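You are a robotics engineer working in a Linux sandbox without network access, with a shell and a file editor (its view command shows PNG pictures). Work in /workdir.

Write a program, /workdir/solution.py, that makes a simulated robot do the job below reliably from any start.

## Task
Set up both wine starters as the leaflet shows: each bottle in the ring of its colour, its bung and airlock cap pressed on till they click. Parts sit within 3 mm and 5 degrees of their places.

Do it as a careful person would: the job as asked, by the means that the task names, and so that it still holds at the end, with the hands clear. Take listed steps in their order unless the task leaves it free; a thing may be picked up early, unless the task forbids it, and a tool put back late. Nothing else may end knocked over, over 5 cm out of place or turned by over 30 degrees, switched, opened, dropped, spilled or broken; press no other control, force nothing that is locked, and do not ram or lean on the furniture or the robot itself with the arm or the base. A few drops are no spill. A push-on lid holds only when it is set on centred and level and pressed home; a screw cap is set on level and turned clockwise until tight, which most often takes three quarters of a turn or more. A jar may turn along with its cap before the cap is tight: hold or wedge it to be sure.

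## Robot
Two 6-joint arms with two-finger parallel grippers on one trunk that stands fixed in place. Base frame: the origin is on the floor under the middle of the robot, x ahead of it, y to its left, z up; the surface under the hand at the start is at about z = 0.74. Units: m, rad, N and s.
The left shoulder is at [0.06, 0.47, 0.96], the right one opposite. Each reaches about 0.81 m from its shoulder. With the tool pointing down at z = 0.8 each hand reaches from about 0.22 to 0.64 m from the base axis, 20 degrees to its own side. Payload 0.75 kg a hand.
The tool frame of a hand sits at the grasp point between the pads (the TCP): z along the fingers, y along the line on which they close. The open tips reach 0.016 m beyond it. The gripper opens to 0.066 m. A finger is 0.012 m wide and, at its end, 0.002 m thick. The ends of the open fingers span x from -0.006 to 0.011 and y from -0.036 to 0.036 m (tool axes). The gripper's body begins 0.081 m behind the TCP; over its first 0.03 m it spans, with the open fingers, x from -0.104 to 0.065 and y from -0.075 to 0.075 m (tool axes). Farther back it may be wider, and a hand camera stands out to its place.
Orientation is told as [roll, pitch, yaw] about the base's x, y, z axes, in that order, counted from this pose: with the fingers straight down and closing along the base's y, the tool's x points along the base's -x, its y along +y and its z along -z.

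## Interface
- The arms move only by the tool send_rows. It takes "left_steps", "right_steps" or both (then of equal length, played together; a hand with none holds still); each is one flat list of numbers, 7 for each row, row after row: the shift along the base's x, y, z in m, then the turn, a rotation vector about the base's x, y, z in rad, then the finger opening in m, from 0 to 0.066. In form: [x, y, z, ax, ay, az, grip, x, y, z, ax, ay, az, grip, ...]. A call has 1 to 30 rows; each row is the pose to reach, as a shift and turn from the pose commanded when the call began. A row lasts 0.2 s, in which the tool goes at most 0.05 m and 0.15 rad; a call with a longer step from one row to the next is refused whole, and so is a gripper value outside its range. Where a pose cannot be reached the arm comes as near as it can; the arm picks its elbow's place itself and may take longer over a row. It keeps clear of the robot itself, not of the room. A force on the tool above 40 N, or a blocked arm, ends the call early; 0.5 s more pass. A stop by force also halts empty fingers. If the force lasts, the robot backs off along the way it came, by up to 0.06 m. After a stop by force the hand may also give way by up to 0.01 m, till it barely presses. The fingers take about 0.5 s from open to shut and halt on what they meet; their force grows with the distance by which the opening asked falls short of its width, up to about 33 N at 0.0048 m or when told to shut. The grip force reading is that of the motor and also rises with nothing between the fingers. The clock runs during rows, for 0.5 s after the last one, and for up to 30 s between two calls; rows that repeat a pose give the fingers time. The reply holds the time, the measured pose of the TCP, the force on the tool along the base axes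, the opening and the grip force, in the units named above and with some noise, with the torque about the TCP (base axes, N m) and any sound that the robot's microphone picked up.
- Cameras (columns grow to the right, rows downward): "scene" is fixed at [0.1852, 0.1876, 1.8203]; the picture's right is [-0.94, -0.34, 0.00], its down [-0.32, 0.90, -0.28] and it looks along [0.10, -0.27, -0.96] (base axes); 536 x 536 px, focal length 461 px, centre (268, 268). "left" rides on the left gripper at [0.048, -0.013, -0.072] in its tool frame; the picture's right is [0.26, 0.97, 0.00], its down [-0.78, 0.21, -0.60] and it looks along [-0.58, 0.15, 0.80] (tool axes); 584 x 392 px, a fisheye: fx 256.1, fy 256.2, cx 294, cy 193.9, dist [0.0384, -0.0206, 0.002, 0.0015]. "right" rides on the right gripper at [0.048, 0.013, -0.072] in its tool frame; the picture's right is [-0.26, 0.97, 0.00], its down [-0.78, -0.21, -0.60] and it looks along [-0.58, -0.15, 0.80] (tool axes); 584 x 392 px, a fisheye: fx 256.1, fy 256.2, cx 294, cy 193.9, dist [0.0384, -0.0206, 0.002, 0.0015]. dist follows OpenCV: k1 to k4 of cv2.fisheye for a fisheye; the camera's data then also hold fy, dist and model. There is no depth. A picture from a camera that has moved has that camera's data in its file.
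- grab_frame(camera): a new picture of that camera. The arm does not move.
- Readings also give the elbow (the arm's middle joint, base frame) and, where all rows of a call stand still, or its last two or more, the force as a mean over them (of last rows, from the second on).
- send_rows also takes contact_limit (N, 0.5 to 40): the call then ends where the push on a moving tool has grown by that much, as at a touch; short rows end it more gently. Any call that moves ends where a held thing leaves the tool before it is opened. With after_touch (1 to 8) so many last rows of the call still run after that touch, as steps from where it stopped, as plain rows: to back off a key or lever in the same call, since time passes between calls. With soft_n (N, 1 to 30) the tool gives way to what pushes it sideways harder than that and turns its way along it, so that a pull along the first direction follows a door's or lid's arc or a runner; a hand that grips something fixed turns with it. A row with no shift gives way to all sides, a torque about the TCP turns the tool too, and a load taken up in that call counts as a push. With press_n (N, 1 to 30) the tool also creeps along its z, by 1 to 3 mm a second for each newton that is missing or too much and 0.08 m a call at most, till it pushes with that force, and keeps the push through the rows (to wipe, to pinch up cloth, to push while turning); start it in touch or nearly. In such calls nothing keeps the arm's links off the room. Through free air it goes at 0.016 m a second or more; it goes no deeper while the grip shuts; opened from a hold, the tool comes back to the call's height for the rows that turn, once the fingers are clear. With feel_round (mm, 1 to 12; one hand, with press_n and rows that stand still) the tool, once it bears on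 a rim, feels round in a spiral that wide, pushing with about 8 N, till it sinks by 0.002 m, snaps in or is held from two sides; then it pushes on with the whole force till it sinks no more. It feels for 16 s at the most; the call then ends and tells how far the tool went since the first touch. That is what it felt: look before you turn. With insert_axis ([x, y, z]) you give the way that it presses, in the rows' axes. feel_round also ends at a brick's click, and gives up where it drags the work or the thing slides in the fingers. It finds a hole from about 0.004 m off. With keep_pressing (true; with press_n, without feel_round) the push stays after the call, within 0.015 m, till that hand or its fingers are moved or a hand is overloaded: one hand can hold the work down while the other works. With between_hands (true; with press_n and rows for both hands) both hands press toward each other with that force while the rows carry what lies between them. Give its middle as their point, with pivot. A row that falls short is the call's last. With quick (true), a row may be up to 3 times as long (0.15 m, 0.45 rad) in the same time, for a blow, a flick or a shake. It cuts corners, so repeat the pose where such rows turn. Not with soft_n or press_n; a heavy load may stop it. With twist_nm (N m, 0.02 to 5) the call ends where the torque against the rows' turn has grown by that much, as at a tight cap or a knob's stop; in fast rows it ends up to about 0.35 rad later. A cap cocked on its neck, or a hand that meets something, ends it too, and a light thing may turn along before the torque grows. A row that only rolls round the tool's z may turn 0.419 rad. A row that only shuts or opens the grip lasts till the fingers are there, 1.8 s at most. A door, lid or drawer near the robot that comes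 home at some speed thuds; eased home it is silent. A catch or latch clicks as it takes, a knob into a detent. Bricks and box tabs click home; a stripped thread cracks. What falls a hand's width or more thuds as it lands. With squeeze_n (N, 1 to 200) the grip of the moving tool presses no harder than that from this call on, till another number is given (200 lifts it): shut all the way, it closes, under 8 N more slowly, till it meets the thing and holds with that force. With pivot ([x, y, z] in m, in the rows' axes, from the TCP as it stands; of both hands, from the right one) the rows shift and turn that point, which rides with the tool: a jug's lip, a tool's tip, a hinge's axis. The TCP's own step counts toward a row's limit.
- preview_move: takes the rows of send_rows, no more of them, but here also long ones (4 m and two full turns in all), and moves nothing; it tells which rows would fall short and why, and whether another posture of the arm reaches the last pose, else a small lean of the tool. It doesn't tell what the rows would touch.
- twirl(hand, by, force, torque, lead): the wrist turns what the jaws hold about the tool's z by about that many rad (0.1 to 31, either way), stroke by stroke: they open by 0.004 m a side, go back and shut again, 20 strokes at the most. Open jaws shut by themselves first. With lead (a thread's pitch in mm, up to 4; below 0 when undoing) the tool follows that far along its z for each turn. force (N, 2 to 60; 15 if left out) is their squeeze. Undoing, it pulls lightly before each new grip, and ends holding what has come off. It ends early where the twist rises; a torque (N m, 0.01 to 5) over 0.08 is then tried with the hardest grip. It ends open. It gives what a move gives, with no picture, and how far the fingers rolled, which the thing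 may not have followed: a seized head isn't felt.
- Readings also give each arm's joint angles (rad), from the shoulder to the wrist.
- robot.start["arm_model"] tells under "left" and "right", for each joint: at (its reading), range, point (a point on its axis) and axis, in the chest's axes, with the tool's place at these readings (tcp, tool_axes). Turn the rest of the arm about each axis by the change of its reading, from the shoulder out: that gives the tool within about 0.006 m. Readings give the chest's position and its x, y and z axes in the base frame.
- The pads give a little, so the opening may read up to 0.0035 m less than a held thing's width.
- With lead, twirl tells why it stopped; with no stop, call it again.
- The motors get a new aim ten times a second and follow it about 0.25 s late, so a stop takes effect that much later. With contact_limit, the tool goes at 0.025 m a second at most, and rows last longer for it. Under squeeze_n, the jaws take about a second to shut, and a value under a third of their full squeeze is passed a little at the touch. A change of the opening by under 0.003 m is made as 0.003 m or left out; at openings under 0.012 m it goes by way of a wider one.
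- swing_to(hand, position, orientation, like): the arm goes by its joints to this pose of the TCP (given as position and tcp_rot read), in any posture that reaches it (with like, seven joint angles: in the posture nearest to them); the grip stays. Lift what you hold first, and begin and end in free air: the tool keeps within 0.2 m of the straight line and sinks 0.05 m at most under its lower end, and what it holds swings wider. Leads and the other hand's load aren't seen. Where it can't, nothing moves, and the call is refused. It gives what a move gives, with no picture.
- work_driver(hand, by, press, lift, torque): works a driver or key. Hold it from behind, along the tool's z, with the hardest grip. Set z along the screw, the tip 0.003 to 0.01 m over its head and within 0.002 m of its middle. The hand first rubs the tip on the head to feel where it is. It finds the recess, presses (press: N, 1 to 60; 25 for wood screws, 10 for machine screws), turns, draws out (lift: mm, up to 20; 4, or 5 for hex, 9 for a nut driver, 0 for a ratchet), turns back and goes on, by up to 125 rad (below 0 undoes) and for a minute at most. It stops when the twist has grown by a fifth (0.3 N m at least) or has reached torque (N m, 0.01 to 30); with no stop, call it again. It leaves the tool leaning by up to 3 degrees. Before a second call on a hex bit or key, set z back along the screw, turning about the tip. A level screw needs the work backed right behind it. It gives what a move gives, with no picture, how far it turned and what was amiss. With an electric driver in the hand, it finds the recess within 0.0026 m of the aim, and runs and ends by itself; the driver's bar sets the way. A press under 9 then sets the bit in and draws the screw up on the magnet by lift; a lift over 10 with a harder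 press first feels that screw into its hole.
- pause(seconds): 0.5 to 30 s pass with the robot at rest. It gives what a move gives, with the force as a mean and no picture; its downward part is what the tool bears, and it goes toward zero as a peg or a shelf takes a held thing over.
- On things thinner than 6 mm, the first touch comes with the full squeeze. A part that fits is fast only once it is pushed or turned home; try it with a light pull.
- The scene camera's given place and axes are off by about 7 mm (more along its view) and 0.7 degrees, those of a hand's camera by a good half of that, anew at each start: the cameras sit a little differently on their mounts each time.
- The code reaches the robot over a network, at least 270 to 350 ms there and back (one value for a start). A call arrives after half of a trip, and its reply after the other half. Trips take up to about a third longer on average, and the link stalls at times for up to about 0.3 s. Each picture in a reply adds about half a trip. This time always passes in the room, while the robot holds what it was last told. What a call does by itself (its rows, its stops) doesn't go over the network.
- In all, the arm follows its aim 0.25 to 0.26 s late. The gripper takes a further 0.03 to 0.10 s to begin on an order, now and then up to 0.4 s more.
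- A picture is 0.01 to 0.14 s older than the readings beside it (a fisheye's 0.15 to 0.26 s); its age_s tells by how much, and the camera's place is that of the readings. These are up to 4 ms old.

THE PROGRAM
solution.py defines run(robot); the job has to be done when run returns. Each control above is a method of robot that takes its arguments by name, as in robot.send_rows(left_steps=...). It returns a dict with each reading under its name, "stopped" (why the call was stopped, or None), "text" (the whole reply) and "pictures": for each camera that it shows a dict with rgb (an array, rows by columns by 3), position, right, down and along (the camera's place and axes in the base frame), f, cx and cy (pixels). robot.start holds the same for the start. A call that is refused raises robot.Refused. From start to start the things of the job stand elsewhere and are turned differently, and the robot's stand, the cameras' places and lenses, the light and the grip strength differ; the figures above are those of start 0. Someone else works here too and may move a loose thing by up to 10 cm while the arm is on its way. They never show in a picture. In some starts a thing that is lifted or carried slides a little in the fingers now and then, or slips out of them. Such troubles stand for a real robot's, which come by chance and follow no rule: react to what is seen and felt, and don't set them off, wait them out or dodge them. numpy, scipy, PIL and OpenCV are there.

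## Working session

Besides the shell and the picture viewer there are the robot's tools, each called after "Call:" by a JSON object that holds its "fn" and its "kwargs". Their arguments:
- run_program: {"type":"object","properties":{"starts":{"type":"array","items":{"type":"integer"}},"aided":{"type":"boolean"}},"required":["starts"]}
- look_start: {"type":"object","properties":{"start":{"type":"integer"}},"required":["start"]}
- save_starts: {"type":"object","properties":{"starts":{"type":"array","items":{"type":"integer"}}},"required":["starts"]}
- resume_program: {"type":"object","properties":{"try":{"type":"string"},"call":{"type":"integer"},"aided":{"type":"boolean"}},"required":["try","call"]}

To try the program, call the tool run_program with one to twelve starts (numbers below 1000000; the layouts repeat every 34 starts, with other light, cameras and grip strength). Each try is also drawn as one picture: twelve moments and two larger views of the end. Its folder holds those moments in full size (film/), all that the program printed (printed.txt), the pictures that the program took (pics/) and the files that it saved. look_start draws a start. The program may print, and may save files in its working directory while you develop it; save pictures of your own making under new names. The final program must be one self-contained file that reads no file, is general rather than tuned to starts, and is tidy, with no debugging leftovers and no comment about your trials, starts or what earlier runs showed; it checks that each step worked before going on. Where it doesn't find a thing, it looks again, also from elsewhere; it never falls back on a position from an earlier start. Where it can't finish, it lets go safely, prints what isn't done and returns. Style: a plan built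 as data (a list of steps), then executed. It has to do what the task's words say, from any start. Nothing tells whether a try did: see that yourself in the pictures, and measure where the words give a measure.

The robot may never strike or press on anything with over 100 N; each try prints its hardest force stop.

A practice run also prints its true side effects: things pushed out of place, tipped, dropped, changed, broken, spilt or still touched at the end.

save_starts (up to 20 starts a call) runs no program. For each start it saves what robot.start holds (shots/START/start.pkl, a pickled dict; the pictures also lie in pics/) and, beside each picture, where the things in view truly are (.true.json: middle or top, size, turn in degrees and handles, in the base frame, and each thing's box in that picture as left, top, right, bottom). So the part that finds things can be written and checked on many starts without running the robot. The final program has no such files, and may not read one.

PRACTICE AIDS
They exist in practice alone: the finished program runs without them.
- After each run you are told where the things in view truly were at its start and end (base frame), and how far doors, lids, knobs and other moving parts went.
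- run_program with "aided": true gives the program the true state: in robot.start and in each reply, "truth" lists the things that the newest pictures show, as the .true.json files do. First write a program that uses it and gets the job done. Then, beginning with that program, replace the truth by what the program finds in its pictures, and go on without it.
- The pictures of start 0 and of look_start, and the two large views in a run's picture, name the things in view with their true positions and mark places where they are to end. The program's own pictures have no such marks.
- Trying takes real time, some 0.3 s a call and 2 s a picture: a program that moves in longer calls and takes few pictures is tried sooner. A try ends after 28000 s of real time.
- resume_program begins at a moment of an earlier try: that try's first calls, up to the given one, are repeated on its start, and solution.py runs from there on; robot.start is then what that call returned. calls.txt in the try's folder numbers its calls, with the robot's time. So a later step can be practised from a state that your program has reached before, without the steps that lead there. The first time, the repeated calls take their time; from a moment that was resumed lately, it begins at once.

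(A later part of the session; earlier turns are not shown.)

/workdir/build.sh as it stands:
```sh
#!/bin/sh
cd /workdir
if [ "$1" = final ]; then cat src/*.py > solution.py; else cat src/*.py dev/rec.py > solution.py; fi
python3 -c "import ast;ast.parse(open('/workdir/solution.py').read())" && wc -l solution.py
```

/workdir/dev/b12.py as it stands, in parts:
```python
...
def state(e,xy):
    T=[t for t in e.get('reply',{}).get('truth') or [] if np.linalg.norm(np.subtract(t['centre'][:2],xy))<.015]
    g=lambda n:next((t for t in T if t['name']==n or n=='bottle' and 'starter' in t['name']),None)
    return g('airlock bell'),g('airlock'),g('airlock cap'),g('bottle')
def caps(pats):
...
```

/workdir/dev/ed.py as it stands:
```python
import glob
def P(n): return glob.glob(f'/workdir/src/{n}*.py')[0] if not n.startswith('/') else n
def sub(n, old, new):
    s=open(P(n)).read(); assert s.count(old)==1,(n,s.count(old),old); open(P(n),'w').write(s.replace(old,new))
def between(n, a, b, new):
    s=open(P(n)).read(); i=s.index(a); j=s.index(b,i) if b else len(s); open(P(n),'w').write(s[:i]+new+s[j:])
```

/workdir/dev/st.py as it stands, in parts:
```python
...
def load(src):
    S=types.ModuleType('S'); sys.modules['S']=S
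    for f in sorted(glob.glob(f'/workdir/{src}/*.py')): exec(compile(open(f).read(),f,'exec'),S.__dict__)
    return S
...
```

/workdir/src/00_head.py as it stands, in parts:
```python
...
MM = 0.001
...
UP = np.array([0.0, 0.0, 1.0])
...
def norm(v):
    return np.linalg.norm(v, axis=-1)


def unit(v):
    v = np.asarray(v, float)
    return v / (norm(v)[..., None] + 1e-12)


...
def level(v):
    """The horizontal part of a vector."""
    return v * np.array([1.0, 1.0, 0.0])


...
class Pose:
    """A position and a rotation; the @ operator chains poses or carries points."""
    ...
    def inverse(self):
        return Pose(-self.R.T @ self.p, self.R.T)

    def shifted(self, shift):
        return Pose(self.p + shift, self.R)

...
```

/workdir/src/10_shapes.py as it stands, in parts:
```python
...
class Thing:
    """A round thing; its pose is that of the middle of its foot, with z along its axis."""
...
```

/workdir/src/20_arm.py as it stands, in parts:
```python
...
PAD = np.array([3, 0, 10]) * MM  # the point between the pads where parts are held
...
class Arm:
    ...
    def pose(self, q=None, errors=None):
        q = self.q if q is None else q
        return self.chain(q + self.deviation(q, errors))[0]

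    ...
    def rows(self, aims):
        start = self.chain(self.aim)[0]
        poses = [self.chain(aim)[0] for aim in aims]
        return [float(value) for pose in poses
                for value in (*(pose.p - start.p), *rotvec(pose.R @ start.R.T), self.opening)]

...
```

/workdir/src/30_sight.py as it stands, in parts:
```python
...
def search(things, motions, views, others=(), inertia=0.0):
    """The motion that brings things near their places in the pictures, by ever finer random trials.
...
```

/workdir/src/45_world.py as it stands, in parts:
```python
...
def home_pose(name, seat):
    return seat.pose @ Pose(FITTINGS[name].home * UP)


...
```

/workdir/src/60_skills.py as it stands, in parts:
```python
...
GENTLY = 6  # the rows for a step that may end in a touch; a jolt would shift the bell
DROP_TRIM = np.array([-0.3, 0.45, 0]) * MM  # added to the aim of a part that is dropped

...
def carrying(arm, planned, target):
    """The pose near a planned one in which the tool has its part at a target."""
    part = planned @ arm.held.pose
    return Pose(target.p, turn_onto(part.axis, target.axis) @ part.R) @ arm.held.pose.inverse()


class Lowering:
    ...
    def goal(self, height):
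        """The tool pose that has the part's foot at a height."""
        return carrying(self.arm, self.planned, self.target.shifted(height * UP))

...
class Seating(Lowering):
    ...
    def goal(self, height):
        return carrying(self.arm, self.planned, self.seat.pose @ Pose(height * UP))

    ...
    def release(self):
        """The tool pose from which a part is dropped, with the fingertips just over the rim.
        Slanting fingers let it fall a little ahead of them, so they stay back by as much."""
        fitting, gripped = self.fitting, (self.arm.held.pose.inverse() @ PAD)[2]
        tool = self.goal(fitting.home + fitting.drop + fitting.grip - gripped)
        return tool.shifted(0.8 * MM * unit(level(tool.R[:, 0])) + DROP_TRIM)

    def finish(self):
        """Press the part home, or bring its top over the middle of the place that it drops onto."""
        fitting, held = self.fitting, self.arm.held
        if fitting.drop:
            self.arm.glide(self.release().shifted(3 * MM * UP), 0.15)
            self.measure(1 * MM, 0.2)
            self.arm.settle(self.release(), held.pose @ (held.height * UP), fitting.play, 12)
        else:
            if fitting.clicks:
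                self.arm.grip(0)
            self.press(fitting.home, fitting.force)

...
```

```bash
cd /workdir/dev && python3 b12.py 036 042 2>&1 | cut -c1-175 | head -150
```

```text
036_start64 right 35
   548 bell [ 0. -1. 11.] 1 28 | air [0. 0. 0.] 1 48 | cap [ 0.  0. 47.] 1 119  step [ 0.5 -0.5 80.5] ang0.8 load 0 fz 1 gap 41.8
   549 bell [ 0. -1. 11.] 1 28 | air [0. 0. 0.] 1 48 | cap [-1.  0. 47.] 2 119  step [-0.4 0. 80.8] ang0.6 load 0 fz 1 gap 41.8
   550 bell [ 0. -1. 11.] 1 28 | air [0. 0. 0.] 1 48 | cap [-1.  1. 44.] 1 119  step [-0.4 0.2 77.8] ang0.7 load 0 fz 2 gap 41.8
   551 bell [ 0. -1. 11.] 1 28 | air [0. 0. 0.] 1 48 | cap [-1.  0. 42.] 1 119  step [-0.1 -0.4 75.2] ang0.9 load 0 fz 2 gap 41.8
   552 bell [ 0. -1. 11.] 1 28 | air [0. 0. 0.] 1 48 | cap [ 0.  0. 39.] 1 118  step [ 0.1 -0.8 72.1] ang1.1 load 0 fz 4 gap 41.8 finish
   553 bell [ 0. -2. 11.] 1 28 | air [0. 0. 0.] 1 48 | cap [ 0. -1. 38.] 1 118 
   554 bell [ 0. -1. 11.] 1 28 | air [0. 0. 0.] 1 48 | cap [ 0.  0. 38.] 1 118  step [-0. -0.3 71. ] ang1.0 load 0 fz 4 gap 41.8
   555 bell [-1. -2. 11.] 0 29 | air [0. 1. 0.] 0 48 | cap [ 0.  1. 37.] 1 119  step [ 0.2 0.9 70.8] ang0.6 load -3 fz 6 gap 41.8
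   556 bell [-1. -2. 11.] 0 29 | air [0. 1. 0.] 0 48 | cap [ 0.  1. 37.] 1 119  step [ 0.3 0.8 70.8] ang0.4 load -6 fz 10 gap 41.8
   557 bell [-1. -2. 11.] 0 29 | air [0. 1. 0.] 0 48 | cap [-1.  1. 37.] 1 119  step [-0. 0.9 70.6] ang0.3 load -9 fz 11 gap 41.8
   558 bell [-1. -2. 11.] 0 29 | air [0. 1. 0.] 0 48 | cap [-1.  1. 37.] 1 119  step [ 0.3 0.8 70.5] ang0.3 load -12 fz 14 gap 41.8
   559 bell [-1. -2. 11.] 0 29 | air [-1.  1.  0.] 0 48 | cap [-1.  0. 36.] 1 119  !! {'heard': 'snap'} step [ 0.2 -0.2 69.7] ang0.4 load -15 fz 18 
   560 bell [-1. -2. 11.] 0 29 | air [0. 1. 0.] 1 48 | cap [ 0.  0. 36.] 1 119 
   561 bell [-1. -2. 11.] 0 29 | air [0. 1. 0.] 0 48 | cap [ 0.  1. 36.] 0 119 
036_start65 right 35
   616 bell [ 1. -1. 11.] 2 -9 | air [0. 1. 0.] 2 66 | cap [ 1.  1. 43.] 2 -76  step [-0.1 1.2 77.6] ang1.0 load 0 fz 4 gap 41.7
   617 bell [ 1. -1. 11.] 2 -9 | air [0. 1. 0.] 2 66 | cap [ 2.  0. 40.] 1 -76  step [ 1.3 0.4 73.8] ang1.3 load 0 fz 2 gap 41.7 finish
   618 bell [ 0. -2. 11.] 2 -9 | air [0. 1. 0.] 2 66 | cap [ 2.  0. 39.] 1 -76 
   619 bell [ 0. -2. 11.] 2 -8 | air [1. 1. 0.] 2 66 | cap [ 2.  0. 37.] 1 -77  step [ 0.8 0.5 71.6] ang1.2 load 0 fz 6 gap 41.7
   620 bell [ 1. -2. 11.] 2 -8 | air [1. 1. 0.] 2 66 | cap [ 2.  1. 37.] 1 -77  step [ 1. 1. 71.5] ang1.0 load 0 fz 7 gap 41.7
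   621 bell [ 1. -2. 11.] 2 -8 | air [1. 1. 0.] 2 67 | cap [ 2.  1. 37.] 1 -77  step [ 1.5 0.9 71.3] ang0.7 load -3 fz 6 gap 41.7
   622 bell [ 0. -2. 10.] 1 -8 | air [0. 1. 0.] 1 67 | cap [ 1.  0. 37.] 2 -77  step [ 0.2 0.9 70.8] ang0.6 load -6 fz 11 gap 41.7
   623 bell [ 0. -2. 10.] 1 -8 | air [ 0.  0. -1.] 1 67 | cap [ 0.  0. 36.] 2 -76  step [-0.4 0. 70.3] ang0.6 load -9 fz 11 gap 41.7
   624 bell [ 0. -2. 10.] 1 -8 | air [ 0.  1. -1.] 1 67 | cap [ 1.  0. 35.] 1 -76  !! {'heard': 'snap'} step [ 0.3 0.6 69.6] ang0.3 load -12 fz 21 g
   625 bell [ 1. -1. 10.] 1 -8 | air [ 1.  1. -1.] 1 67 | cap [ 1.  1. 36.] 1 -77 
   626 bell [ 0. -2. 10.] 1 -8 | air [ 0.  1. -1.] 1 67 | cap [ 0.  0. 35.] 1 -76 
036_start71 right 44
   584 bell [-1.  1. 11.] 1 -14 | air [0. 0. 0.] 1 34 | cap [ 0.  0. 43.] 1 4  step [-0.5 -0.9 75.9] ang0.9 load 0 fz 2 gap 41.7
   585 bell [-1.  1. 11.] 1 -14 | air [0. 0. 0.] 1 34 | cap [ 0.  2. 41.] 1 4  step [-0.2 0.8 74. ] ang0.6 load 0 fz 3 gap 41.7 finish
   586 bell [-1.  1. 11.] 1 -14 | air [0. 0. 0.] 1 34 | cap [ 0.  2. 40.] 1 4 
   587 bell [ 0.  3. 11.] 1 -13 | air [0. 0. 0.] 1 36 | cap [ 0.  1. 38.] 1 4  step [ 0. -0.3 71.2] ang0.8 load 0 fz 1 gap 41.7
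   588 bell [ 0.  3. 11.] 1 -13 | air [0. 0. 0.] 1 36 | cap [ 1.  0. 38.] 1 3  step [ 0.9 -0.3 71.2] ang0.6 load 0 fz 4 gap 41.7
   589 bell [ 0.  3. 11.] 1 -13 | air [0. 0. 0.] 1 36 | cap [ 1.  1. 38.] 1 4  step [ 0.9 0.6 70.9] ang0.4 load -3 fz 6 gap 41.7
   590 bell [ 0.  3. 11.] 1 -13 | air [0. 0. 0.] 1 36 | cap [ 1.  1. 38.] 1 4  step [ 0.8 0.7 70.8] ang0.5 load -6 fz 10 gap 41.7
   591 bell [ 0.  3. 11.] 1 -13 | air [0. 0. 0.] 1 36 | cap [ 0.  1. 38.] 1 4  step [-0. 0.4 70.7] ang0.6 load -9 fz 12 gap 41.7
   592 bell [ 0.  3. 11.] 1 -13 | air [0. 0. 0.] 1 36 | cap [ 0.  1. 37.] 1 4  step [ 0.2 0.3 70.3] ang0.4 load -12 fz 15 gap 41.7
   593 bell [-1.  3. 11.] 1 -13 | air [0. 0. 0.] 1 36 | cap [ 0.  1. 37.] 1 4  step [ 0.3 0. 70.1] ang0.5 load -15 fz 17 gap 41.7
   594 bell [-1.  3. 11.] 1 -13 | air [0. 0. 0.] 1 36 | cap [ 0.  0. 36.] 1 4  !! {'heard': 'snap'} step [-0.3 -0.7 68.9] ang0.8 load -18 fz 20 
   595 bell [-1.  3. 11.] 1 -13 | air [0. 0. 0.] 1 36 | cap [ 0.  0. 36.] 1 4 
   596 bell [-1.  2. 11.] 0 -13 | air [ 0. -1.  0.] 0 36 | cap [ 0. -1. 36.] 0 4 
036_start73 left 35
   578 bell [-1. -1. 11.] 1 8 | air [0. 0. 0.] 1 158 | cap [ 0. -1. 44.] 1 64  step [-0.5 -0.3 78.5] ang1.1 load 0 fz 3 gap 41.9
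   579 bell [-1. -1. 11.] 1 8 | air [0. 0. 0.] 1 158 | cap [ 0.  1. 40.] 1 64  step [ 0.3 1.3 73.5] ang1.7 load 0 fz 3 gap 41.9 finish
   580 bell [-1. -1. 11.] 1 8 | air [0. 0. 0.] 1 158 | cap [ 0.  1. 39.] 1 64 
   581 bell [ 0. -1. 11.] 1 8 | air [0. 0. 0.] 1 158 | cap [ 0.  0. 37.] 1 64  step [-0.2 0.5 71. ] ang1.7 load 0 fz 2 gap 41.9
   582 bell [ 0. -1. 11.] 1 8 | air [0. 0. 0.] 1 158 | cap [ 1. -1. 37.] 1 64  step [ 0.4 -0.6 71.2] ang1.3 load 0 fz 5 gap 41.9
   583 bell [ 1. -1. 11.] 2 8 | air [0. 0. 0.] 2 158 | cap [ 1. -1. 37.] 1 64  step [ 0.6 -1. 71. ] ang1.1 load -3 fz 8 gap 41.9
   584 bell [ 1. -1. 11.] 1 8 | air [0. 0. 0.] 1 158 | cap [ 0. -1. 37.] 1 64  step [ 0.4 -0.5 70.8] ang0.8 load -6 fz 8 gap 41.9
   585 bell [ 0. -1. 10.] 1 8 | air [0. 0. 0.] 1 158 | cap [ 0. -1. 36.] 1 64  step [ 0.7 -0.4 70.6] ang0.6 load -9 fz 13 gap 41.9
   586 bell [ 0. -1. 10.] 1 8 | air [ 0.  0. -1.] 1 158 | cap [ 0. -1. 36.] 1 65  step [ 0.2 -0.1 70.3] ang0.5 load -12 fz 16 gap 41.9
   587 bell [ 0. -1. 10.] 1 8 | air [ 0.  0. -1.] 1 158 | cap [ 0.  0. 35.] 1 64  !! {'heard': 'snap'} step [-0. -0. 69.4] ang0.6 load -15 fz 20 ga
   588 bell [ 0. -1. 11.] 1 8 | air [-1.  1.  0.] 1 158 | cap [-1.  0. 36.] 1 64 
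   589 bell [ 0. -1. 10.] 1 8 | air [-1.  0. -1.] 1 158 | cap [-1.  0. 35.] 1 64 
042_start68 right 27
   548 bell [ 1. -1. 11.] 1 -57 | air [0. 0. 0.] 1 105 | cap [ 0. -1. 44.] 1 30  step [-0.4 -0.7 77.7] ang1.4 load 0 fz 1 gap 41.8
   549 bell [ 1. -1. 11.] 1 -57 | air [0. 0. 0.] 1 105 | cap [ 0. -1. 43.] 1 30  step [-0.1 0.2 76.7] ang1.2 load 0 fz 4 gap 41.8
   550 bell [ 1. -1. 11.] 1 -57 | air [0. 0. 0.] 1 105 | cap [ 0. -1. 40.] 1 30  step [-0.2 0. 73.9] ang1.3 load 0 fz 3 gap 41.8 finish
   551 bell [ 1. -1. 11.] 1 -57 | air [0. 0. 0.] 1 105 | cap [ 0. -1. 38.] 1 30 
   552 bell [ 1. -1. 11.] 1 -57 | air [0. 0. 0.] 1 105 | cap [ 0. -1. 38.] 1 30  step [ 0.2 0. 71.3] ang1.1 load 0 fz 4 gap 64.7
   553 bell [ 1. -1. 11.] 1 -57 | air [ 0. -1.  0.] 1 106 | cap [ 1. -1. 38.] 1 30 
   554 bell [ 1. -1. 11.] 1 -57 | air [ 0. -1.  0.] 1 106 | cap [ 1. -1. 38.] 1 30 
   555 bell [ 1. -1. 12.] 1 -58 | air [1. 0. 1.] 1 105 | cap [ 2.  1. 38.] 1 30  step [ 0.1 0.2 69.7] ang1.1 load 0 fz 3 gap 41.5
   556 bell [ 0. -2. 11.] 2 -59 | air [1. 0. 0.] 1 105 | cap [ 1.  1. 38.] 1 30  step [ 0.2 0.1 68.9] ang1.0 load -3 fz 4 gap 41.5
   557 bell [-1. -3. 11.] 0 -59 | air [1. 0. 0.] 0 105 | cap [ 1.  0. 37.] 0 31  step [-0.2 -0.3 68.7] ang0.9 load -6 fz 5 gap 41.5
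   558 bell [-1. -3. 11.] 0 -59 | air [1. 0. 0.] 0 105 | cap [ 1.  0. 37.] 0 31  step [-0.6 0. 68.8] ang0.8 load -9 fz 9 gap 41.5
   559 bell [-1. -3. 11.] 0 -59 | air [1. 0. 0.] 0 105 | cap [ 1.  0. 37.] 0 30  step [-0.5 -0.5 68.6] ang0.7 load -12 fz 11 gap 41.5
   560 bell [-1. -3. 11.] 0 -59 | air [1. 0. 0.] 0 105 | cap [ 1. -1. 37.] 0 31  step [-0.4 -1. 68.6] ang0.9 load -15 fz 10 gap 41.5
   561 bell [-1. -3. 11.] 0 -59 | air [1. 0. 0.] 0 105 | cap [ 1.  0. 37.] 0 31  step [ 0.1 -0.8 68.5] ang0.8 load -18 fz 14 gap 41.5
   562 bell [-1. -3. 11.] 0 -59 | air [0. 0. 0.] 0 105 | cap [ 1. -1. 37.] 0 31  step [-0.3 -0.9 68.4] ang0.8 load -21 fz 15 gap 41.5
   563 bell [-1. -3. 11.] 0 -59 | air [0. 0. 0.] 0 105 | cap [ 0.  0. 36.] 0 31  !! {'heard': 'snap'} step [-0.8 -0.8 67.2] ang1.0 load -24 fz 19 
   564 bell [-1. -3. 11.] 0 -59 | air [1. 0. 0.] 0 105 | cap [ 1.  0. 36.] 0 31 
   565 bell [-1. -3. 11.] 0 -59 | air [1. 0. 0.] 0 105 | cap [ 1.  0. 36.] 0 31 
042_start68 right 35
   607 bell [ 1.  1. 11.] 0 -124 | air [0. 0. 0.] 0 167 | cap [ 1.  1. 47.] 1 102  step [ 0.7 0.3 80.8] ang0.5 load 0 fz 3 gap 41.5
   608 bell [ 1.  1. 11.] 0 -124 | air [0. 0. 0.] 0 167 | cap [ 0.  0. 46.] 1 102  step [-0. -0.3 79.3] ang0.8 load 0 fz 2 gap 41.5
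   609 bell [ 1.  1. 11.] 0 -124 | air [0. 0. 0.] 0 167 | cap [ 0.  1. 47.] 1 102  step [ 0.2 1.1 80.2] ang0.5 load 0 fz 1 gap 41.5
   610 bell [ 1.  1. 11.] 0 -124 | air [0. 0. 0.] 0 167 | cap [-1. -1. 46.] 0 102  step [-1.7 -1.5 79.4] ang1.0 load 0 fz -3 gap 41.5
   614 bell [ 1.  1. 11.] 0 -124 | air [0. 0. 0.] 0 167 | cap [ 0. -1. 43.] 1 102  step [-0.6 -1.1 76.7] ang0.9 load 0 fz 2 gap 41.5
   615 bell [ 1.  1. 11.] 0 -124 | air [0. 0. 0.] 0 167 | cap [ 1.  1. 43.] 1 101  step [ 0.3 0.5 76.7] ang0.4 load 0 fz -0 gap 41.5
   616 bell [ 0.  1. 11.] 0 -124 | air [0. 0. 0.] 0 167 | cap [ 1.  1. 40.] 1 101  step [ 0.4 0.3 73.2] ang0.4 load 0 fz 4 gap 41.5 finish
   617 bell [-3. -2. 11.] 0 -145 | air [0. 0. 0.] 0 164 | cap [ 0.  0. 37.] 0 101 
   618 bell [-3. -2. 11.] 0 -145 | air [0. 0. 0.] 0 164 | cap [ 0.  0. 37.] 0 101  step [-0.2 0.4 71.3] ang0.5 load 0 fz 4 gap 65.5
   619 bell [-3. -2. 11.] 0 -145 | air [0. 0. 0.] 0 164 | cap [ 0.  0. 37.] 0 101  step [ 0.4 -0.8 70.4] ang0.6 load 0 fz 2 gap 65.5
   620 bell [-3. -2. 11.] 0 -145 | air [0. 0. 0.] 0 164 | cap [ 0.  0. 37.] 0 101  step [ 0.4 -0.2 70.8] ang0.5 load 0 fz -0 gap 65.5
   621 bell [-3. -2. 11.] 0 -145 | air [0. 0. 0.] 0 164 | cap [ 0.  0. 37.] 0 101  step [ 0.1 0.1 69.5] ang0.4 load 0 fz 1 gap 65.5
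   622 bell [-3. -2. 11.] 0 -145 | air [0. 0. 0.] 0 164 | cap [ 0.  0. 37.] 0 101  step [-1.1 -1. 69.1] ang0.8 load 0 fz -4 gap 65.5
   623 bell [-3. -2. 11.] 0 -145 | air [0. 0. 0.] 0 164 | cap [ 0.  0. 37.] 0 101  step [ 0. 0.5 70.5] ang0.2 load 0 fz -1 gap 65.5
   624 bell [-3. -2. 11.] 0 -145 | air [0. 0. 0.] 0 164 | cap [ 0.  0. 37.] 0 101  step [-0.4 0.3 70.5] ang0.2 load 0 fz -1 gap 65.5
   625 bell [-3. -2. 11.] 0 -145 | air [0. 0. 0.] 0 164 | cap [ 0.  0. 37.] 0 101  step [ 0.2 -0.1 71.4] ang0.1 load 0 fz -1 gap 65.5
   626 bell [-3. -2. 11.] 0 -145 | air [0. 0. 0.] 0 164 | cap [ 0.  0. 38.] 0 102 
   627 bell [-3. -2. 11.] 0 -145 | air [0. 0. 0.] 0 164 | cap [ 0.  0. 38.] 0 101 
   628 bell [-3. -2. 11.] 0 -145 | air [0. 0. 0.] 0 164 | cap [ 0.  0. 37.] 0 102  step [ 0.2 -0.5 72. ] ang0.2 load 0 fz 1 gap 41.5
   629 bell [-2. -2. 11.] 0 -145 | air [0. 0. 0.] 0 164 | cap [ 1.  0. 37.] 0 101  step [ 0.5 -0. 71.8] ang0.1 load -3 fz 7 gap 41.5
   630 bell [-2. -1. 11.] 0 -145 | air [0. 0. 0.] 0 164 | cap [ 0.  0. 37.] 0 101  step [ 0.2 0.5 71.6] ang0.1 load -6 fz 8 gap 41.5
   631 bell [-2. -1. 11.] 0 -145 | air [0. 0. 0.] 0 164 | cap [ 0.  0. 36.] 0 101  !! {'heard': 'snap'} step [ 0.2 -0.1 70.5] ang0.1 load -9 fz 12 g
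   632 bell [-2. -2. 11.] 0 -145 | air [0. 0. 0.] 0 164 | cap [ 0.  0. 36.] 0 101 
   633 bell [-2. -2. 11.] 0 -145 | air [0. 0. 0.] 0 164 | cap [ 0.  0. 36.] 0 101 
```

```bash
cd /workdir/dev && cat > b14.py <<'E'
import sys,re,pickle,numpy as np
from b12 import caps,state
np.set_printoptions(precision=1,suppress=True,linewidth=200)
out=[]
for run,side,pitch,L,ce,c1,xy,note in caps(sys.argv[1:]):
    seq=[(c,*state(L[c],xy)) for c in range(ce,c1+3) if 'reply' in L[c]]; seq=[s for s in seq if s[1] and s[2] and s[3]]
    S=[]
    for c,b,a,k,bo in seq:
        m=re.search(r'step \[(.*?)\] ang(\S+)',note.get(c,''))
        r=L[c]['reply']
        S.append(dict(c=c,name=L[c]['name'],b=np.array(b['centre'])*1e3,a=np.array(a['centre'])*1e3,k=np.array(k['centre'])*1e3,tilt=(b['tilt'],a['tilt'],k['tilt']),yaw=(b['yaw'],a['yaw'],k['yaw']),
            bel=np.array(m.group(1).split()+[m.group(2)],float) if m else None,note=note.get(c,''),tcp=np.array(r.get(side+'_position',[np.nan]*3))*1e3,rot=r.get(side+'_tcp_rot'),f=r.get(side+'_force'),gap=r.get(side+'_finger_gap')))
    out.append(dict(run=run,side=side,pitch=int(pitch),S=S))
pickle.dump(out,open('b14.pkl','wb')); print(len(out))
E
python3 b14.py 031 032 033 034 035 036 042 043
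cat > b15.py <<'E'
import pickle,numpy as np
np.set_printoptions(precision=1,suppress=True,linewidth=200)
D=pickle.load(open('b14.pkl','rb')); rows=[]
for d in D:
    S=[s for s in d['S'] if s['name']=='send_rows']
    if len(S)<8: continue
    h=np.array([s['k'][2]-s['a'][2] for s in S]); off=np.array([(s['b']-s['a'])[:2] for s in S]); byaw=np.array([s['yaw'][0] for s in S]); ayaw=np.array([s['yaw'][1] for s in S])
    i=np.argmax(h<=38.5)
    if i<3: continue
    pre=off[:max(i-2,1)].mean(0); post=off[i:i+2].mean(0); end=off[-3:].mean(0)
    last=[s for s in S[:i] if s['bel'] is not None][-1]; nxt=[s for s in S[i:] if s['bel'] is not None]
    if not nxt: continue
    rows.append((np.linalg.norm(post-pre),np.linalg.norm(end-post),d['run'],d['side'],d['pitch'],post-pre,last['bel'],nxt[0]['bel'],(S[i-1]['k']-S[i-1]['a']),(S[i]['k']-S[i]['a']),round(byaw[i]-byaw[i-2]),round(ayaw[i]-ayaw[i-2],1),round((S[i]['yaw'][2]-S[i]['yaw'][1])%360),S[i]['tilt']))
rows.sort(key=lambda r:-r[0])
for r in rows[:22]+rows[-12:]: print('%.1f %.1f'%r[:2],*r[2:])
print(len(rows),np.percentile([r[:2] for r in rows],[25,50,75,90,95],axis=0))
E
python3 b15.py
```

```text
122
5.0 1.1 042_start68 right 35 [-4. -3.] [ 0.4  0.3 73.2  0.4] [-0.2  0.4 71.3  0.5] [ 1.  1. 40.] [ 0.  0. 37.] -21 -3.0 297 (0, 0, 0)
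2.3 0.6 036_start65 right 35 [-1.5 -1.8] [ 1.3  0.4 73.8  1.3] [ 0.8  0.5 71.6  1.2] [ 2. -1. 39.] [ 1. -1. 37.] 1 0.0 217 (2, 2, 1)
2.2 0.0 034_start46 right 35 [1. 2.] [-0.   0.3 75.   1.2] [-0.2  0.6 71.3  1.3] [ 1.  0. 41.] [ 0.  0. 37.] -1 0.0 327 (2, 2, 1)
2.2 1.0 036_start71 right 44 [1. 2.] [-0.2  0.8 74.   0.6] [ 0.  -0.3 71.2  0.8] [ 0.  2. 40.] [ 0.  1. 38.] 1 2.0 328 (1, 1, 1)
2.0 1.0 035_start57 right 55 [ 0. -2.] [-0.4  0.4 79.3  0.3] [ 0.  -1.5 71.9  1.2] [ 0.  1. 45.] [ 0. -1. 38.] 0 0.0 325 (1, 1, 1)
2.0 0.9 036_start42 right 35 [0. 2.] [ 0.3  0.1 72.2  0.9] [ 0.4  0.7 71.2  0.7] [ 0.  0. 39.] [ 0.  1. 38.] 0 0.0 339 (1, 1, 0)
2.0 1.4 043_start45 right 35 [ 0. -2.] [-0.2  0.3 75.7  0.9] [ 0.9 -0.4 72.4  0.9] [ 0.  0. 42.] [ 1. -1. 38.] 0 0.0 355 (1, 1, 1)
1.5 0.5 032_start41 left 44 [1.5 0. ] [-0.6 -0.1 74.3  1.1] [ 0.1  0.1 72.3  1. ] [ 1. -1. 41.] [ 1.  0. 38.] 0 0.0 354 (1, 1, 3)
1.5 0.4 035_start53 right 44 [0.  1.5] [-0.1  0.7 73.   0.7] [ 0.4  0.3 71.1  0.7] [ 0.  1. 39.] [ 1.  0. 37.] 0 0.0 175 (0, 0, 0)
1.4 1.0 033_start45 right 35 [1. 1.] [ 0.7 -0.  72.9  0.7] [ 0.5  0.3 70.5  0.8] [ 0.  0. 39.] [ 0.  1. 38.] 0 0.0 4 (0, 0, 1)
1.4 0.5 033_start51 right 44 [-1. -1.] [ 0.3  0.9 78.6  0.5] [-0.3 -0.9 71.5  1.4] [ 1.  1. 45.] [ 0.  0. 38.] 1 -1.0 122 (0, 0, 1)
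1.4 0.7 035_start50 right 35 [-1.  1.] [ 0.8 -0.7 74.7  0.9] [-0.5  0.6 70.9  1.1] [ 1. -1. 41.] [ 0. -1. 38.] 1 0.0 75 (1, 1, 1)
1.4 0.0 035_start52 right 18 [-1. -1.] [-0.6  0.9 77.3  1. ] [-0.2 -0.7 71.4  1.7] [-1.  1. 43.] [ 0. -1. 37.] -1 -1.0 66 (1, 1, 0)
1.4 0.3 035_start53 right 35 [ 1. -1.] [-0.  -0.4 72.6  0.8] [ 0.6  0.4 71.7  0.5] [ 1.  0. 39.] [ 1.  0. 38.] 0 1.0 270 (1, 1, 2)
1.4 1.0 035_start59 left 35 [-1.  1.] [-0.2  0.7 73.7  0.6] [ 0.7  0.1 70.9  0.6] [ 0.  1. 40.] [ 1.  0. 37.] 0 0.0 93 (1, 1, 1)
1.4 0.3 036_start68 right 27 [-1. -1.] [ 0.3 -0.  74.5  1.3] [ 0.4 -0.1 71.2  1.4] [ 1.  0. 40.] [ 0. -1. 37.] 0 0.0 289 (1, 1, 1)
1.4 0.7 043_start45 right 35 [-1. -1.] [ 0.3  0.1 73.5  0.7] [ 0.6  0.8 71.4  0.5] [ 0.  0. 39.] [ 1.  0. 38.] -2 1.0 225 (1, 1, 2)
1.1 0.2 031_start23 left 44 [ 0.5 -1. ] [ 1.4 -0.2 75.5  0.5] [-0.2  0.2 71.   0.9] [ 2. -1. 43.] [ 0. -1. 38.] 0 0.0 30 (1, 1, 1)
1.1 1.1 032_start38 right 35 [0.5 1. ] [-0.3  0.9 74.8  1.2] [ 0.4  0.1 69.9  1.3] [-1.  1. 42.] [ 0.  0. 37.] 0 0.0 298 (3, 1, 1)
1.1 0.5 032_start47 right 40 [1.  0.5] [-0.3  1.1 73.9  1. ] [ 0.1  0.4 70.3  0.9] [ 0. -1. 41.] [ 0.  0. 38.] -1 -1.0 336 (0, 0, 2)
1.1 0.2 033_start43 right 35 [ 0.5 -1. ] [-0.5  0.1 72.3  0.9] [-0.3  0.3 70.2  0.8] [ 0.  0. 39.] [ 0. -1. 37.] 0 0.0 221 (1, 1, 1)
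1.1 0.2 033_start49 right 44 [1.  0.5] [-1.1 -1.  74.3  1.9] [-0.   0.1 71.2  1.6] [-1.  0. 41.] [ 0.  1. 38.] 0 0.0 204 (1, 1, 1)
0.0 0.7 036_start72 right 55 [0. 0.] [ 0.3  0.1 72.3  0.8] [-0.1  0.9 71.   0.6] [ 0. -1. 39.] [ 0.  0. 38.] 0 1.0 244 (1, 1, 1)
0.0 0.0 036_start72 right 35 [0. 0.] [ 0.1 -0.3 73.5  0.8] [-0.3  0.9 71.4  0.8] [ 1.  1. 39.] [ 1.  2. 37.] 0 0.0 287 (2, 2, 1)
0.0 0.7 036_start73 right 35 [0. 0.] [ 0.3 -0.4 73.4  1. ] [ 0.2 -0.2 71.5  0.9] [ 0.  1. 39.] [ 0.  1. 38.] 0 0.0 63 (1, 1, 1)
0.0 0.7 042_start42 right 35 [0. 0.] [-0.2 -0.2 73.5  1.1] [-0.2 -0.1 71.4  0.9] [ 0.  0. 40.] [ 0.  0. 38.] 0 0.0 339 (1, 1, 1)
0.0 1.1 042_start64 right 35 [0. 0.] [-0.  -0.1 75.2  1.5] [-0.1  0.2 71.2  1.8] [-1.  0. 42.] [-1.  0. 38.] 0 0.0 64 (0, 0, 0)
0.0 1.1 042_start67 left 35 [0. 0.] [-0.1  0.1 75.4  0.8] [-0.  -0.1 71.3  1.1] [ 1. -1. 42.] [ 1. -1. 37.] 0 0.0 173 (2, 2, 2)
0.0 0.7 042_start67 right 35 [0. 0.] [ 0.9  1.1 77.8  0.2] [-1.2 -0.3 72.4  1. ] [ 1.  1. 44.] [ 0.  0. 38.] 0 -1.0 50 (0, 0, 0)
0.0 3.3 042_start68 right 27 [0. 0.] [-0.2  0.  73.9  1.3] [ 0.2  0.  71.3  1.1] [ 0. -1. 40.] [ 0. -1. 38.] 0 0.0 285 (1, 1, 1)
0.0 0.7 042_start71 right 44 [0. 0.] [ 0.1 -0.3 74.8  0.7] [ 0.1 -0.1 71.2  0.7] [ 0.  0. 40.] [ 0.  0. 37.] 0 0.0 89 (0, 0, 0)
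0.0 0.5 042_start71 left 44 [0. 0.] [-0.3  0.  74.   0.6] [-0.2 -0.7 71.4  0.7] [ 0. -1. 40.] [ 1. -1. 38.] 0 0.0 282 (1, 1, 1)
0.0 0.7 043_start41 left 44 [0. 0.] [-0.7  0.2 74.2  0.8] [-0.3 -0.1 71.3  0.6] [ 0.  0. 41.] [ 0. -1. 38.] 0 0.0 352 (1, 1, 0)
0.0 0.7 043_start49 right 35 [0. 0.] [ 0.1  0.3 72.9  0.7] [ 0.6  0.4 71.6  0.7] [ 0.  0. 39.] [-1.  0. 38.] 0 0.0 178 (1, 1, 1)
121 [[0.  0.3]
 [0.5 0.6]
 [1.  0.7]
 [1.4 1. ]
 [2.  1.1]]
```

```bash
cd /workdir/dev && python3 b13.py 033 034 035 036 042 043 | head -3; cat > b16.py <<'E'
import pickle,numpy as np
from scipy.spatial.transform import Rotation as Ro
np.set_printoptions(precision=2,suppress=True,linewidth=200)
D=pickle.load(open('b13.pkl','rb')); out=[]; cur=None
for d in D:
    if cur!=d['run']: cur=d['run']; L=pickle.load(open(f'/workdir/runs/{cur}/log.pkl','rb'))
    c,fi=d['fits'][-1]; F=L[0]['fits'][fi]; T={n:(p,R) for n,p,R in F['things']}
    def tool(c):
        while d['side']+'_position' not in L[c].get('reply',{}): c-=1
        r=L[c]['reply']; return np.array(r[d['side']+'_position']),Ro.from_euler('xyz',r[d['side']+'_tcp_rot']).as_matrix()
    (p0,R0),(p1,R1)=tool(c),tool(d['letgo']); dR=R1@R0.T
    bp,bR=T['bell']; bp,bR=p1+dR@(bp-p0),dR@bR; ap,aR=T['airlock']
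    tube=ap+aR[:,2]*.062
    tr=[t for t in L[d['letgo']]['reply']['truth'] if t['name']=='airlock' and np.linalg.norm(np.subtract(t['centre'][:2],ap[:2]))<.03]
    d.update(top=d['B']@((bp+bR[:,2]*.029-tube)[:2]*1e3),btilt=d['B']@np.degrees(bR[:2,2]),atilt=d['B']@np.degrees(aR[:2,2]),true_atilt=tr[0]['tilt'],z=(bp-ap)[2]*1e3,moved=d['B']@((p1-p0)[:2]*1e3))
pickle.dump(D,open('b16.pkl','wb'))
E
python3 b16.py; cat > b17.py <<'E'
import pickle,numpy as np
np.set_printoptions(precision=2,suppress=True,linewidth=200)
D=pickle.load(open('b16.pkl','rb')); g=lambda k:np.array([d[k] for d in D],float)
for k in ('top','btilt','atilt','true_atilt','z','moved','before','after'): print(k,g(k).mean(0),g(k).std(0))
print('tilt corr',np.corrcoef(np.linalg.norm(g('atilt'),axis=1),g('true_atilt'))[0,1])
side=np.array([d['side']=='right' for d in D])*2-1.
for tgt in ('before','after'):
  for i in (0,1):
    X=np.column_stack([1+0*side,side,(g('pitch')-38)/10,g('top')[:,i],g('btilt')[:,i],g('atilt')[:,i],g('moved')[:,i]]); y=g(tgt)[:,i]
    k=np.linalg.lstsq(X,y,rcond=None)[0]; r=y-X@k
    print(tgt,'fwd lat'.split()[i],'const right pitch top btilt atilt moved',k,'+-',np.sqrt(np.diag(np.linalg.inv(X.T@X)))*r.std(),'sd',y.std().round(2),'res',r.std().round(2))
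E
python3 b17.py
```

```text
94 err mean [-0.05  0.07  0.06  0.1  -0.05  0.04 -0.1   0.1 ] sd [0.57 0.59 0.61 0.52 0.56 0.5  0.56 0.43] ez [0.17 0.3  0.24 0.19] [0.56 0.5  0.48 0.6 ]
[[ 1.    0.58  0.54  0.54 -0.47 -0.36]
 [ 0.58  1.    0.76  0.51 -0.47 -0.44]
top [-0.61 -0.17] [0.49 0.4 ]
btilt [ 0.74 -0.25] [0.74 0.65]
atilt [ 0.38 -0.26] [0.77 0.63]
true_atilt 0.9361702127659575 0.6811834295141329
z 61.4303439442295 1.3923961341947784
moved [-0.47  0.  ] [0.63 0.83]
before [-0.44 -0.25] [0.91 0.63]
after [-0.1  -0.33] [1.07 0.79]
tilt corr 0.7358222066489409
before fwd const right pitch top btilt atilt moved [-0.04 -0.11  0.19  0.62 -0.11  0.49  0.19] +- [0.2  0.08 0.11 0.2  0.27 0.28 0.12] sd 0.91 res 0.58
before lat const right pitch top btilt atilt moved [-0.02 -0.11  0.07  1.07 -0.2   0.18 -0.03] +- [0.06 0.06 0.07 0.18 0.29 0.32 0.06] sd 0.63 res 0.46
after fwd const right pitch top btilt atilt moved [-0.01 -0.02 -0.05  0.68  0.22  0.4  -0.04] +- [0.26 0.1  0.14 0.26 0.36 0.37 0.15] sd 1.07 res 0.76
after lat const right pitch top btilt atilt moved [ 0.   -0.31  0.24  0.93 -0.39  0.57 -0.04] +- [0.07 0.07 0.08 0.22 0.35 0.39 0.08] sd 0.79 res 0.56
```

```bash
cd /workdir/dev && cat > b18.py <<'E'
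import pickle,numpy as np,itertools
np.set_printoptions(precision=2,suppress=True,linewidth=200)
D=pickle.load(open('b16.pkl','rb')); g=lambda k:np.array([d[k] for d in D],float)
side=np.array([d['side']=='right' for d in D])*2-1.; n=len(D); B=g('B'); print('right share',(side>0).mean())
p=(g('pitch')-38)/10; z=np.zeros(n); one=z+1
F={'top':g('top'),'btilt':g('btilt'),'atilt':g('atilt'),'moved':g('moved'),'fwd':np.c_[one,z],'lat':np.c_[z,one],'mlat':np.c_[z,side],'pfwd':np.c_[p,z],'plat':np.c_[z,p],'pmlat':np.c_[z,p*side],'X':B[:,:,0],'Y':B[:,:,1],'mY':B[:,:,1]*side[:,None],'sfwd':np.c_[side,z],'zf':np.c_[g('z')-61.4,z]}
y=(g('after')-0.19*g('atilt')-g('top')).ravel(); res=[]
for k in range(0,5):
  for c in itertools.combinations(F,k):
    if not c: print('none',np.sqrt((y**2).mean())); continue
    X=np.column_stack([F[a].ravel() for a in c]); H=X@np.linalg.pinv(X); r=(y-H@y)/(1-np.diag(H)); res.append((np.sqrt((r**2).mean()),c,np.linalg.pinv(X)@y))
for k in range(1,5):
  for r in sorted([r for r in res if len(r[1])==k],key=lambda r:r[0])[:5]: print('%.3f'%r[0],*r[1:])
print('now',np.sqrt(((g('after')-.19*g('atilt'))**2).mean()))
for s in (1,-1): print(s,B[side==s,0].mean(0),B[side==s,0].std(0))
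E
python3 b18.py
```

```text
right share 0.723404255319149
none 0.7952402595635308
0.692 ('X',) [0.56]
0.738 ('fwd',) [0.43]
0.747 ('btilt',) [0.32]
0.767 ('mlat',) [-0.31]
0.767 ('atilt',) [0.29]
0.684 ('plat', 'X') [0.23 0.55]
0.686 ('pmlat', 'X') [0.21 0.56]
0.689 ('mlat', 'X') [0.2 0.7]
0.693 ('lat', 'X') [0.08 0.59]
0.693 ('moved', 'X') [-0.1   0.52]
0.679 ('mlat', 'plat', 'X') [0.21 0.25 0.7 ]
0.683 ('mlat', 'pmlat', 'X') [0.19 0.2  0.7 ]
0.683 ('btilt', 'plat', 'X') [0.12 0.26 0.46]
0.684 ('atilt', 'plat', 'X') [0.12 0.25 0.5 ]
0.684 ('plat', 'pmlat', 'X') [0.17 0.1  0.55]
0.677 ('mlat', 'plat', 'X', 'mY') [ 0.71  0.24  1.06 -0.37]
0.680 ('fwd', 'mlat', 'plat', 'X') [-0.22  0.43  0.24  1.01]
0.680 ('mlat', 'plat', 'pmlat', 'X') [0.21 0.2  0.07 0.7 ]
0.680 ('mlat', 'plat', 'X', 'Y') [ 0.26  0.25  0.74 -0.09]
0.680 ('atilt', 'mlat', 'plat', 'X') [0.1  0.19 0.26 0.64]
now 0.895344139962311
1 [0.64 0.73] [0.22 0.13]
-1 [ 0.7 -0.7] [0.1  0.11]
```

```bash
cd /workdir/dev && cat >> b18.py <<'E'
t=g('top')-.506*g('atilt'); print('settle residual',t.mean(0),t.std(0),'z',g('z').mean(),g('z').std())
print('steps',np.bincount([d['letgo']-d['fits'][-1][0] for d in D]))
print('btilt-atilt',(g('btilt')-g('atilt')).mean(0),(g('btilt')-g('atilt')).std(0))
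E
python3 b18.py | tail -3; grep -n "PICK bell" -A48 ../runs/043_start52/trace.txt | cut -c1-150 | sed -n 14,60p
```

```text
settle residual [-0.8  -0.04] [0.31 0.31] z 61.4303439442295 1.3923961341947784
steps [ 0 15 24 16 10  7  8  2  2  2  3  1  4]
btilt-atilt [0.36 0.  ] [0.24 0.17]
332-[410 761s]   hold True pad-on-part h25.0 r0.7 tilt0.3 gap21.6 true [-7.  -3.5 -1. ] tilt 0
333-[413 765s]     fit 68 bell:1.8
334-[413 765s]   hold True pad-on-part h24.9 r0.6 tilt0.3 gap21.6 true [-6.4 -4.2 -1. ] tilt 0
335-[413 765s]   seat
336-[415 775s]   watch
337-[418 782s]     fit 69 bell:1.6
338-[418 782s]   hold True pad-on-part h24.8 r0.4 tilt0.3 gap21.6 true [-4.7 -3.  -0.8] tilt 0
339-[418 782s]   enter
340-[418 782s]   before  [ -1.4   1.3 105.2] ang0.1
341-[421 784s]     fit 70 bell:1.6/1.6 plum bottle:0.0/2.2 bung:0.3/1.4 airlock:1.8/2.0
342-[421 784s]   measure [ -1.2  -3.3 105.5] ang0.6 pad-on-part h25.6 r1.7 tilt0.3 gap21.6 seat tilt0.9 offset [ 1.8 -1.   3.2]
343-[421 784s]      bell TRUE [ 0. -3. 81.] err [-0.2 -0.7  0.1]
344-[422 787s]   before  [-1.4 -0.4 89.7] ang0.4
345-[425 788s]     fit 71 bell:1.2/1.6 plum bottle:0.6/2.3 bung:0.9/1.4 airlock:1.7/1.9
346-[425 788s]   measure [-1.1 -0.2 88.5] ang0.5 pad-on-part h25.9 r1.9 tilt1.2 gap21.6 seat tilt0.7 offset [ 1.7 -1.   2.9]
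347-[425 788s]      bell TRUE [ 0.  0. 64.] err [-0.2 -0.4  0.1]
348-[426 790s]       step [-0.2 -0.1 83.3] ang0.8 load 0 fz 4 gap 21.6
349-[426 790s]   before  [-0.2 -0.1 83.3] ang0.8
350-[429 792s]     fit 72 bell:1.4/1.7 plum bottle:1.0/2.4 bung:0.9/1.4 airlock:1.6/1.9
351-[429 792s]   measure [-0.4  0.1 83. ] ang1.0 pad-on-part h25.9 r1.9 tilt1.5 gap21.6 seat tilt0.5 offset [ 1.5 -1.1  2.9]
352-[429 792s]      bell TRUE [ 1.  0. 59.] err [-0.8 -0.2 -0.4]
353-[430 794s]       step [ 0.4  0.5 81.1] ang1.1 load 0 fz 4 gap 21.6
354-[431 796s]       step [-0.6 -0.2 80.9] ang1.1 load 0 fz -1 gap 21.6
355-[432 797s]       step [-0.8 -0.3 81. ] ang1.2 load 0 fz 0 gap 21.6
356-[433 798s]       step [-0.2  0.5 81.1] ang1.2 load 0 fz -1 gap 21.6
357-[434 799s]       step [-0.3  0.5 78.7] ang1.0 load 0 fz -0 gap 21.6
358-[435 801s]       step [ 1.7 -0.3 82.1] ang0.2 load 0 fz 2 gap 21.6
359-[436 802s]       step [-1.1  1.  79.9] ang0.7 load 0 fz -0 gap 21.6
360-[437 803s]       step [-1.1 -0.1 80.8] ang0.5 load 0 fz -4 gap 21.6
361-[438 805s]       step [ 0.6 -0.1 78. ] ang0.4 load 0 fz 2 gap 21.6
362-[439 808s]       step [-0.5 -0.2 75.1] ang0.6 load 0 fz 4 gap 21.6
363-[440 810s]       step [-0.5  0.3 70.8] ang0.7 load 0 fz 4 gap 21.6
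364-[440 810s]   finish
365-[441 812s]   before  [-0.4  0.9 65.6] ang0.3
366-[444 813s]     fit 73 bell:1.6/1.3 plum bottle:2.1/2.2 bung:0.8/1.4 airlock:1.7/1.9
367-[444 813s]   measure [-0.3  1.1 66. ] ang0.2 pad-on-part h25.8 r1.9 tilt0.7 gap21.6 seat tilt0.5 offset [ 1.3 -1.6  3. ]
--
377:[453 835s] PICK bell right cost 0.3 pitch 35 [ 554.7 -144.5  738.3]
378-[458 848s]     fit 75 bell:1.7
379-[458 848s]   found [ 553.4 -146.2  741. ] tilt0.2
380-[461 852s]     fit 76 bell:1.7
381-[461 852s]   found [ 553.3 -146.1  741.3] tilt0.2
382-[461 852s]   WAY False bell fit 76 tilt 0 true 0
383-[464 856s]     fit 77 bell:1.2
384-[464 856s]   found [ 553.1 -146.3  741.5] tilt0.5
385-[465 858s]       step miss [-0.2 -0.3 -1.8]
386-[466 859s]       step miss [ 0.  -1.2 -0.9]
```

```bash
cd /workdir/dev && python3 - <<'E'
from ed import *
sub('60','''DROP_TRIM = np.array([-0.3, 0.45, 0]) * MM  # added to the aim of a part that is dropped''',
'''DRIFT = np.array([0.55, 0, 0]) * MM  # how far ahead of the fingers a part lands that is let fall''')
sub('60','''        """The tool pose from which a part is dropped, with the fingertips just over the rim.
        Slanting fingers let it fall a little ahead of them, so they stay back by as much."""
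        fitting, gripped = self.fitting, (self.arm.held.pose.inverse() @ PAD)[2]
        tool = self.goal(fitting.home + fitting.drop + fitting.grip - gripped)
        return tool.shifted(0.8 * MM * unit(level(tool.R[:, 0])) + DROP_TRIM)
''','''        """The tool pose from which a part is let fall into its seat: plumb over its place,
        however the seat leans, and with the fingertips just over the rim."""
        fitting, held = self.fitting, self.arm.held
        place = Thing(self.name, home_pose(self.name, self.seat)).middle
        rise = fitting.drop + fitting.grip - (held.pose.inverse() @ PAD)[2] - held.height / 2
        return carrying(self.arm, self.planned, Pose(place + rise * UP - DRIFT))
''')
sub('60','fitting.play, 12)','fitting.play, 16)')
E
cd .. && diff -r src src_bak10; ./build.sh
```

```text
diff -r src/60_skills.py src_bak10/60_skills.py
5c5
< DRIFT = np.array([0.55, 0, 0]) * MM  # how far ahead of the fingers a part lands that is let fall
---
> DROP_TRIM = np.array([-0.3, 0.45, 0]) * MM  # added to the aim of a part that is dropped
138,143c138,142
<         """The tool pose from which a part is let fall into its seat: plumb over its place,
<         however the seat leans, and with the fingertips just over the rim."""
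<         fitting, held = self.fitting, self.arm.held
<         place = Thing(self.name, home_pose(self.name, self.seat)).middle
<         rise = fitting.drop + fitting.grip - (held.pose.inverse() @ PAD)[2] - held.height / 2
<         return carrying(self.arm, self.planned, Pose(place + rise * UP - DRIFT))
---
>         """The tool pose from which a part is dropped, with the fingertips just over the rim.
>         Slanting fingers let it fall a little ahead of them, so they stay back by as much."""
>         fitting, gripped = self.fitting, (self.arm.held.pose.inverse() @ PAD)[2]
>         tool = self.goal(fitting.home + fitting.drop + fitting.grip - gripped)
>         return tool.shifted(0.8 * MM * unit(level(tool.R[:, 0])) + DROP_TRIM)
151c150
<             self.arm.settle(self.release(), held.pose @ (held.height * UP), fitting.play, 16)
---
>             self.arm.settle(self.release(), held.pose @ (held.height * UP), fitting.play, 12)
2151 solution.py
```

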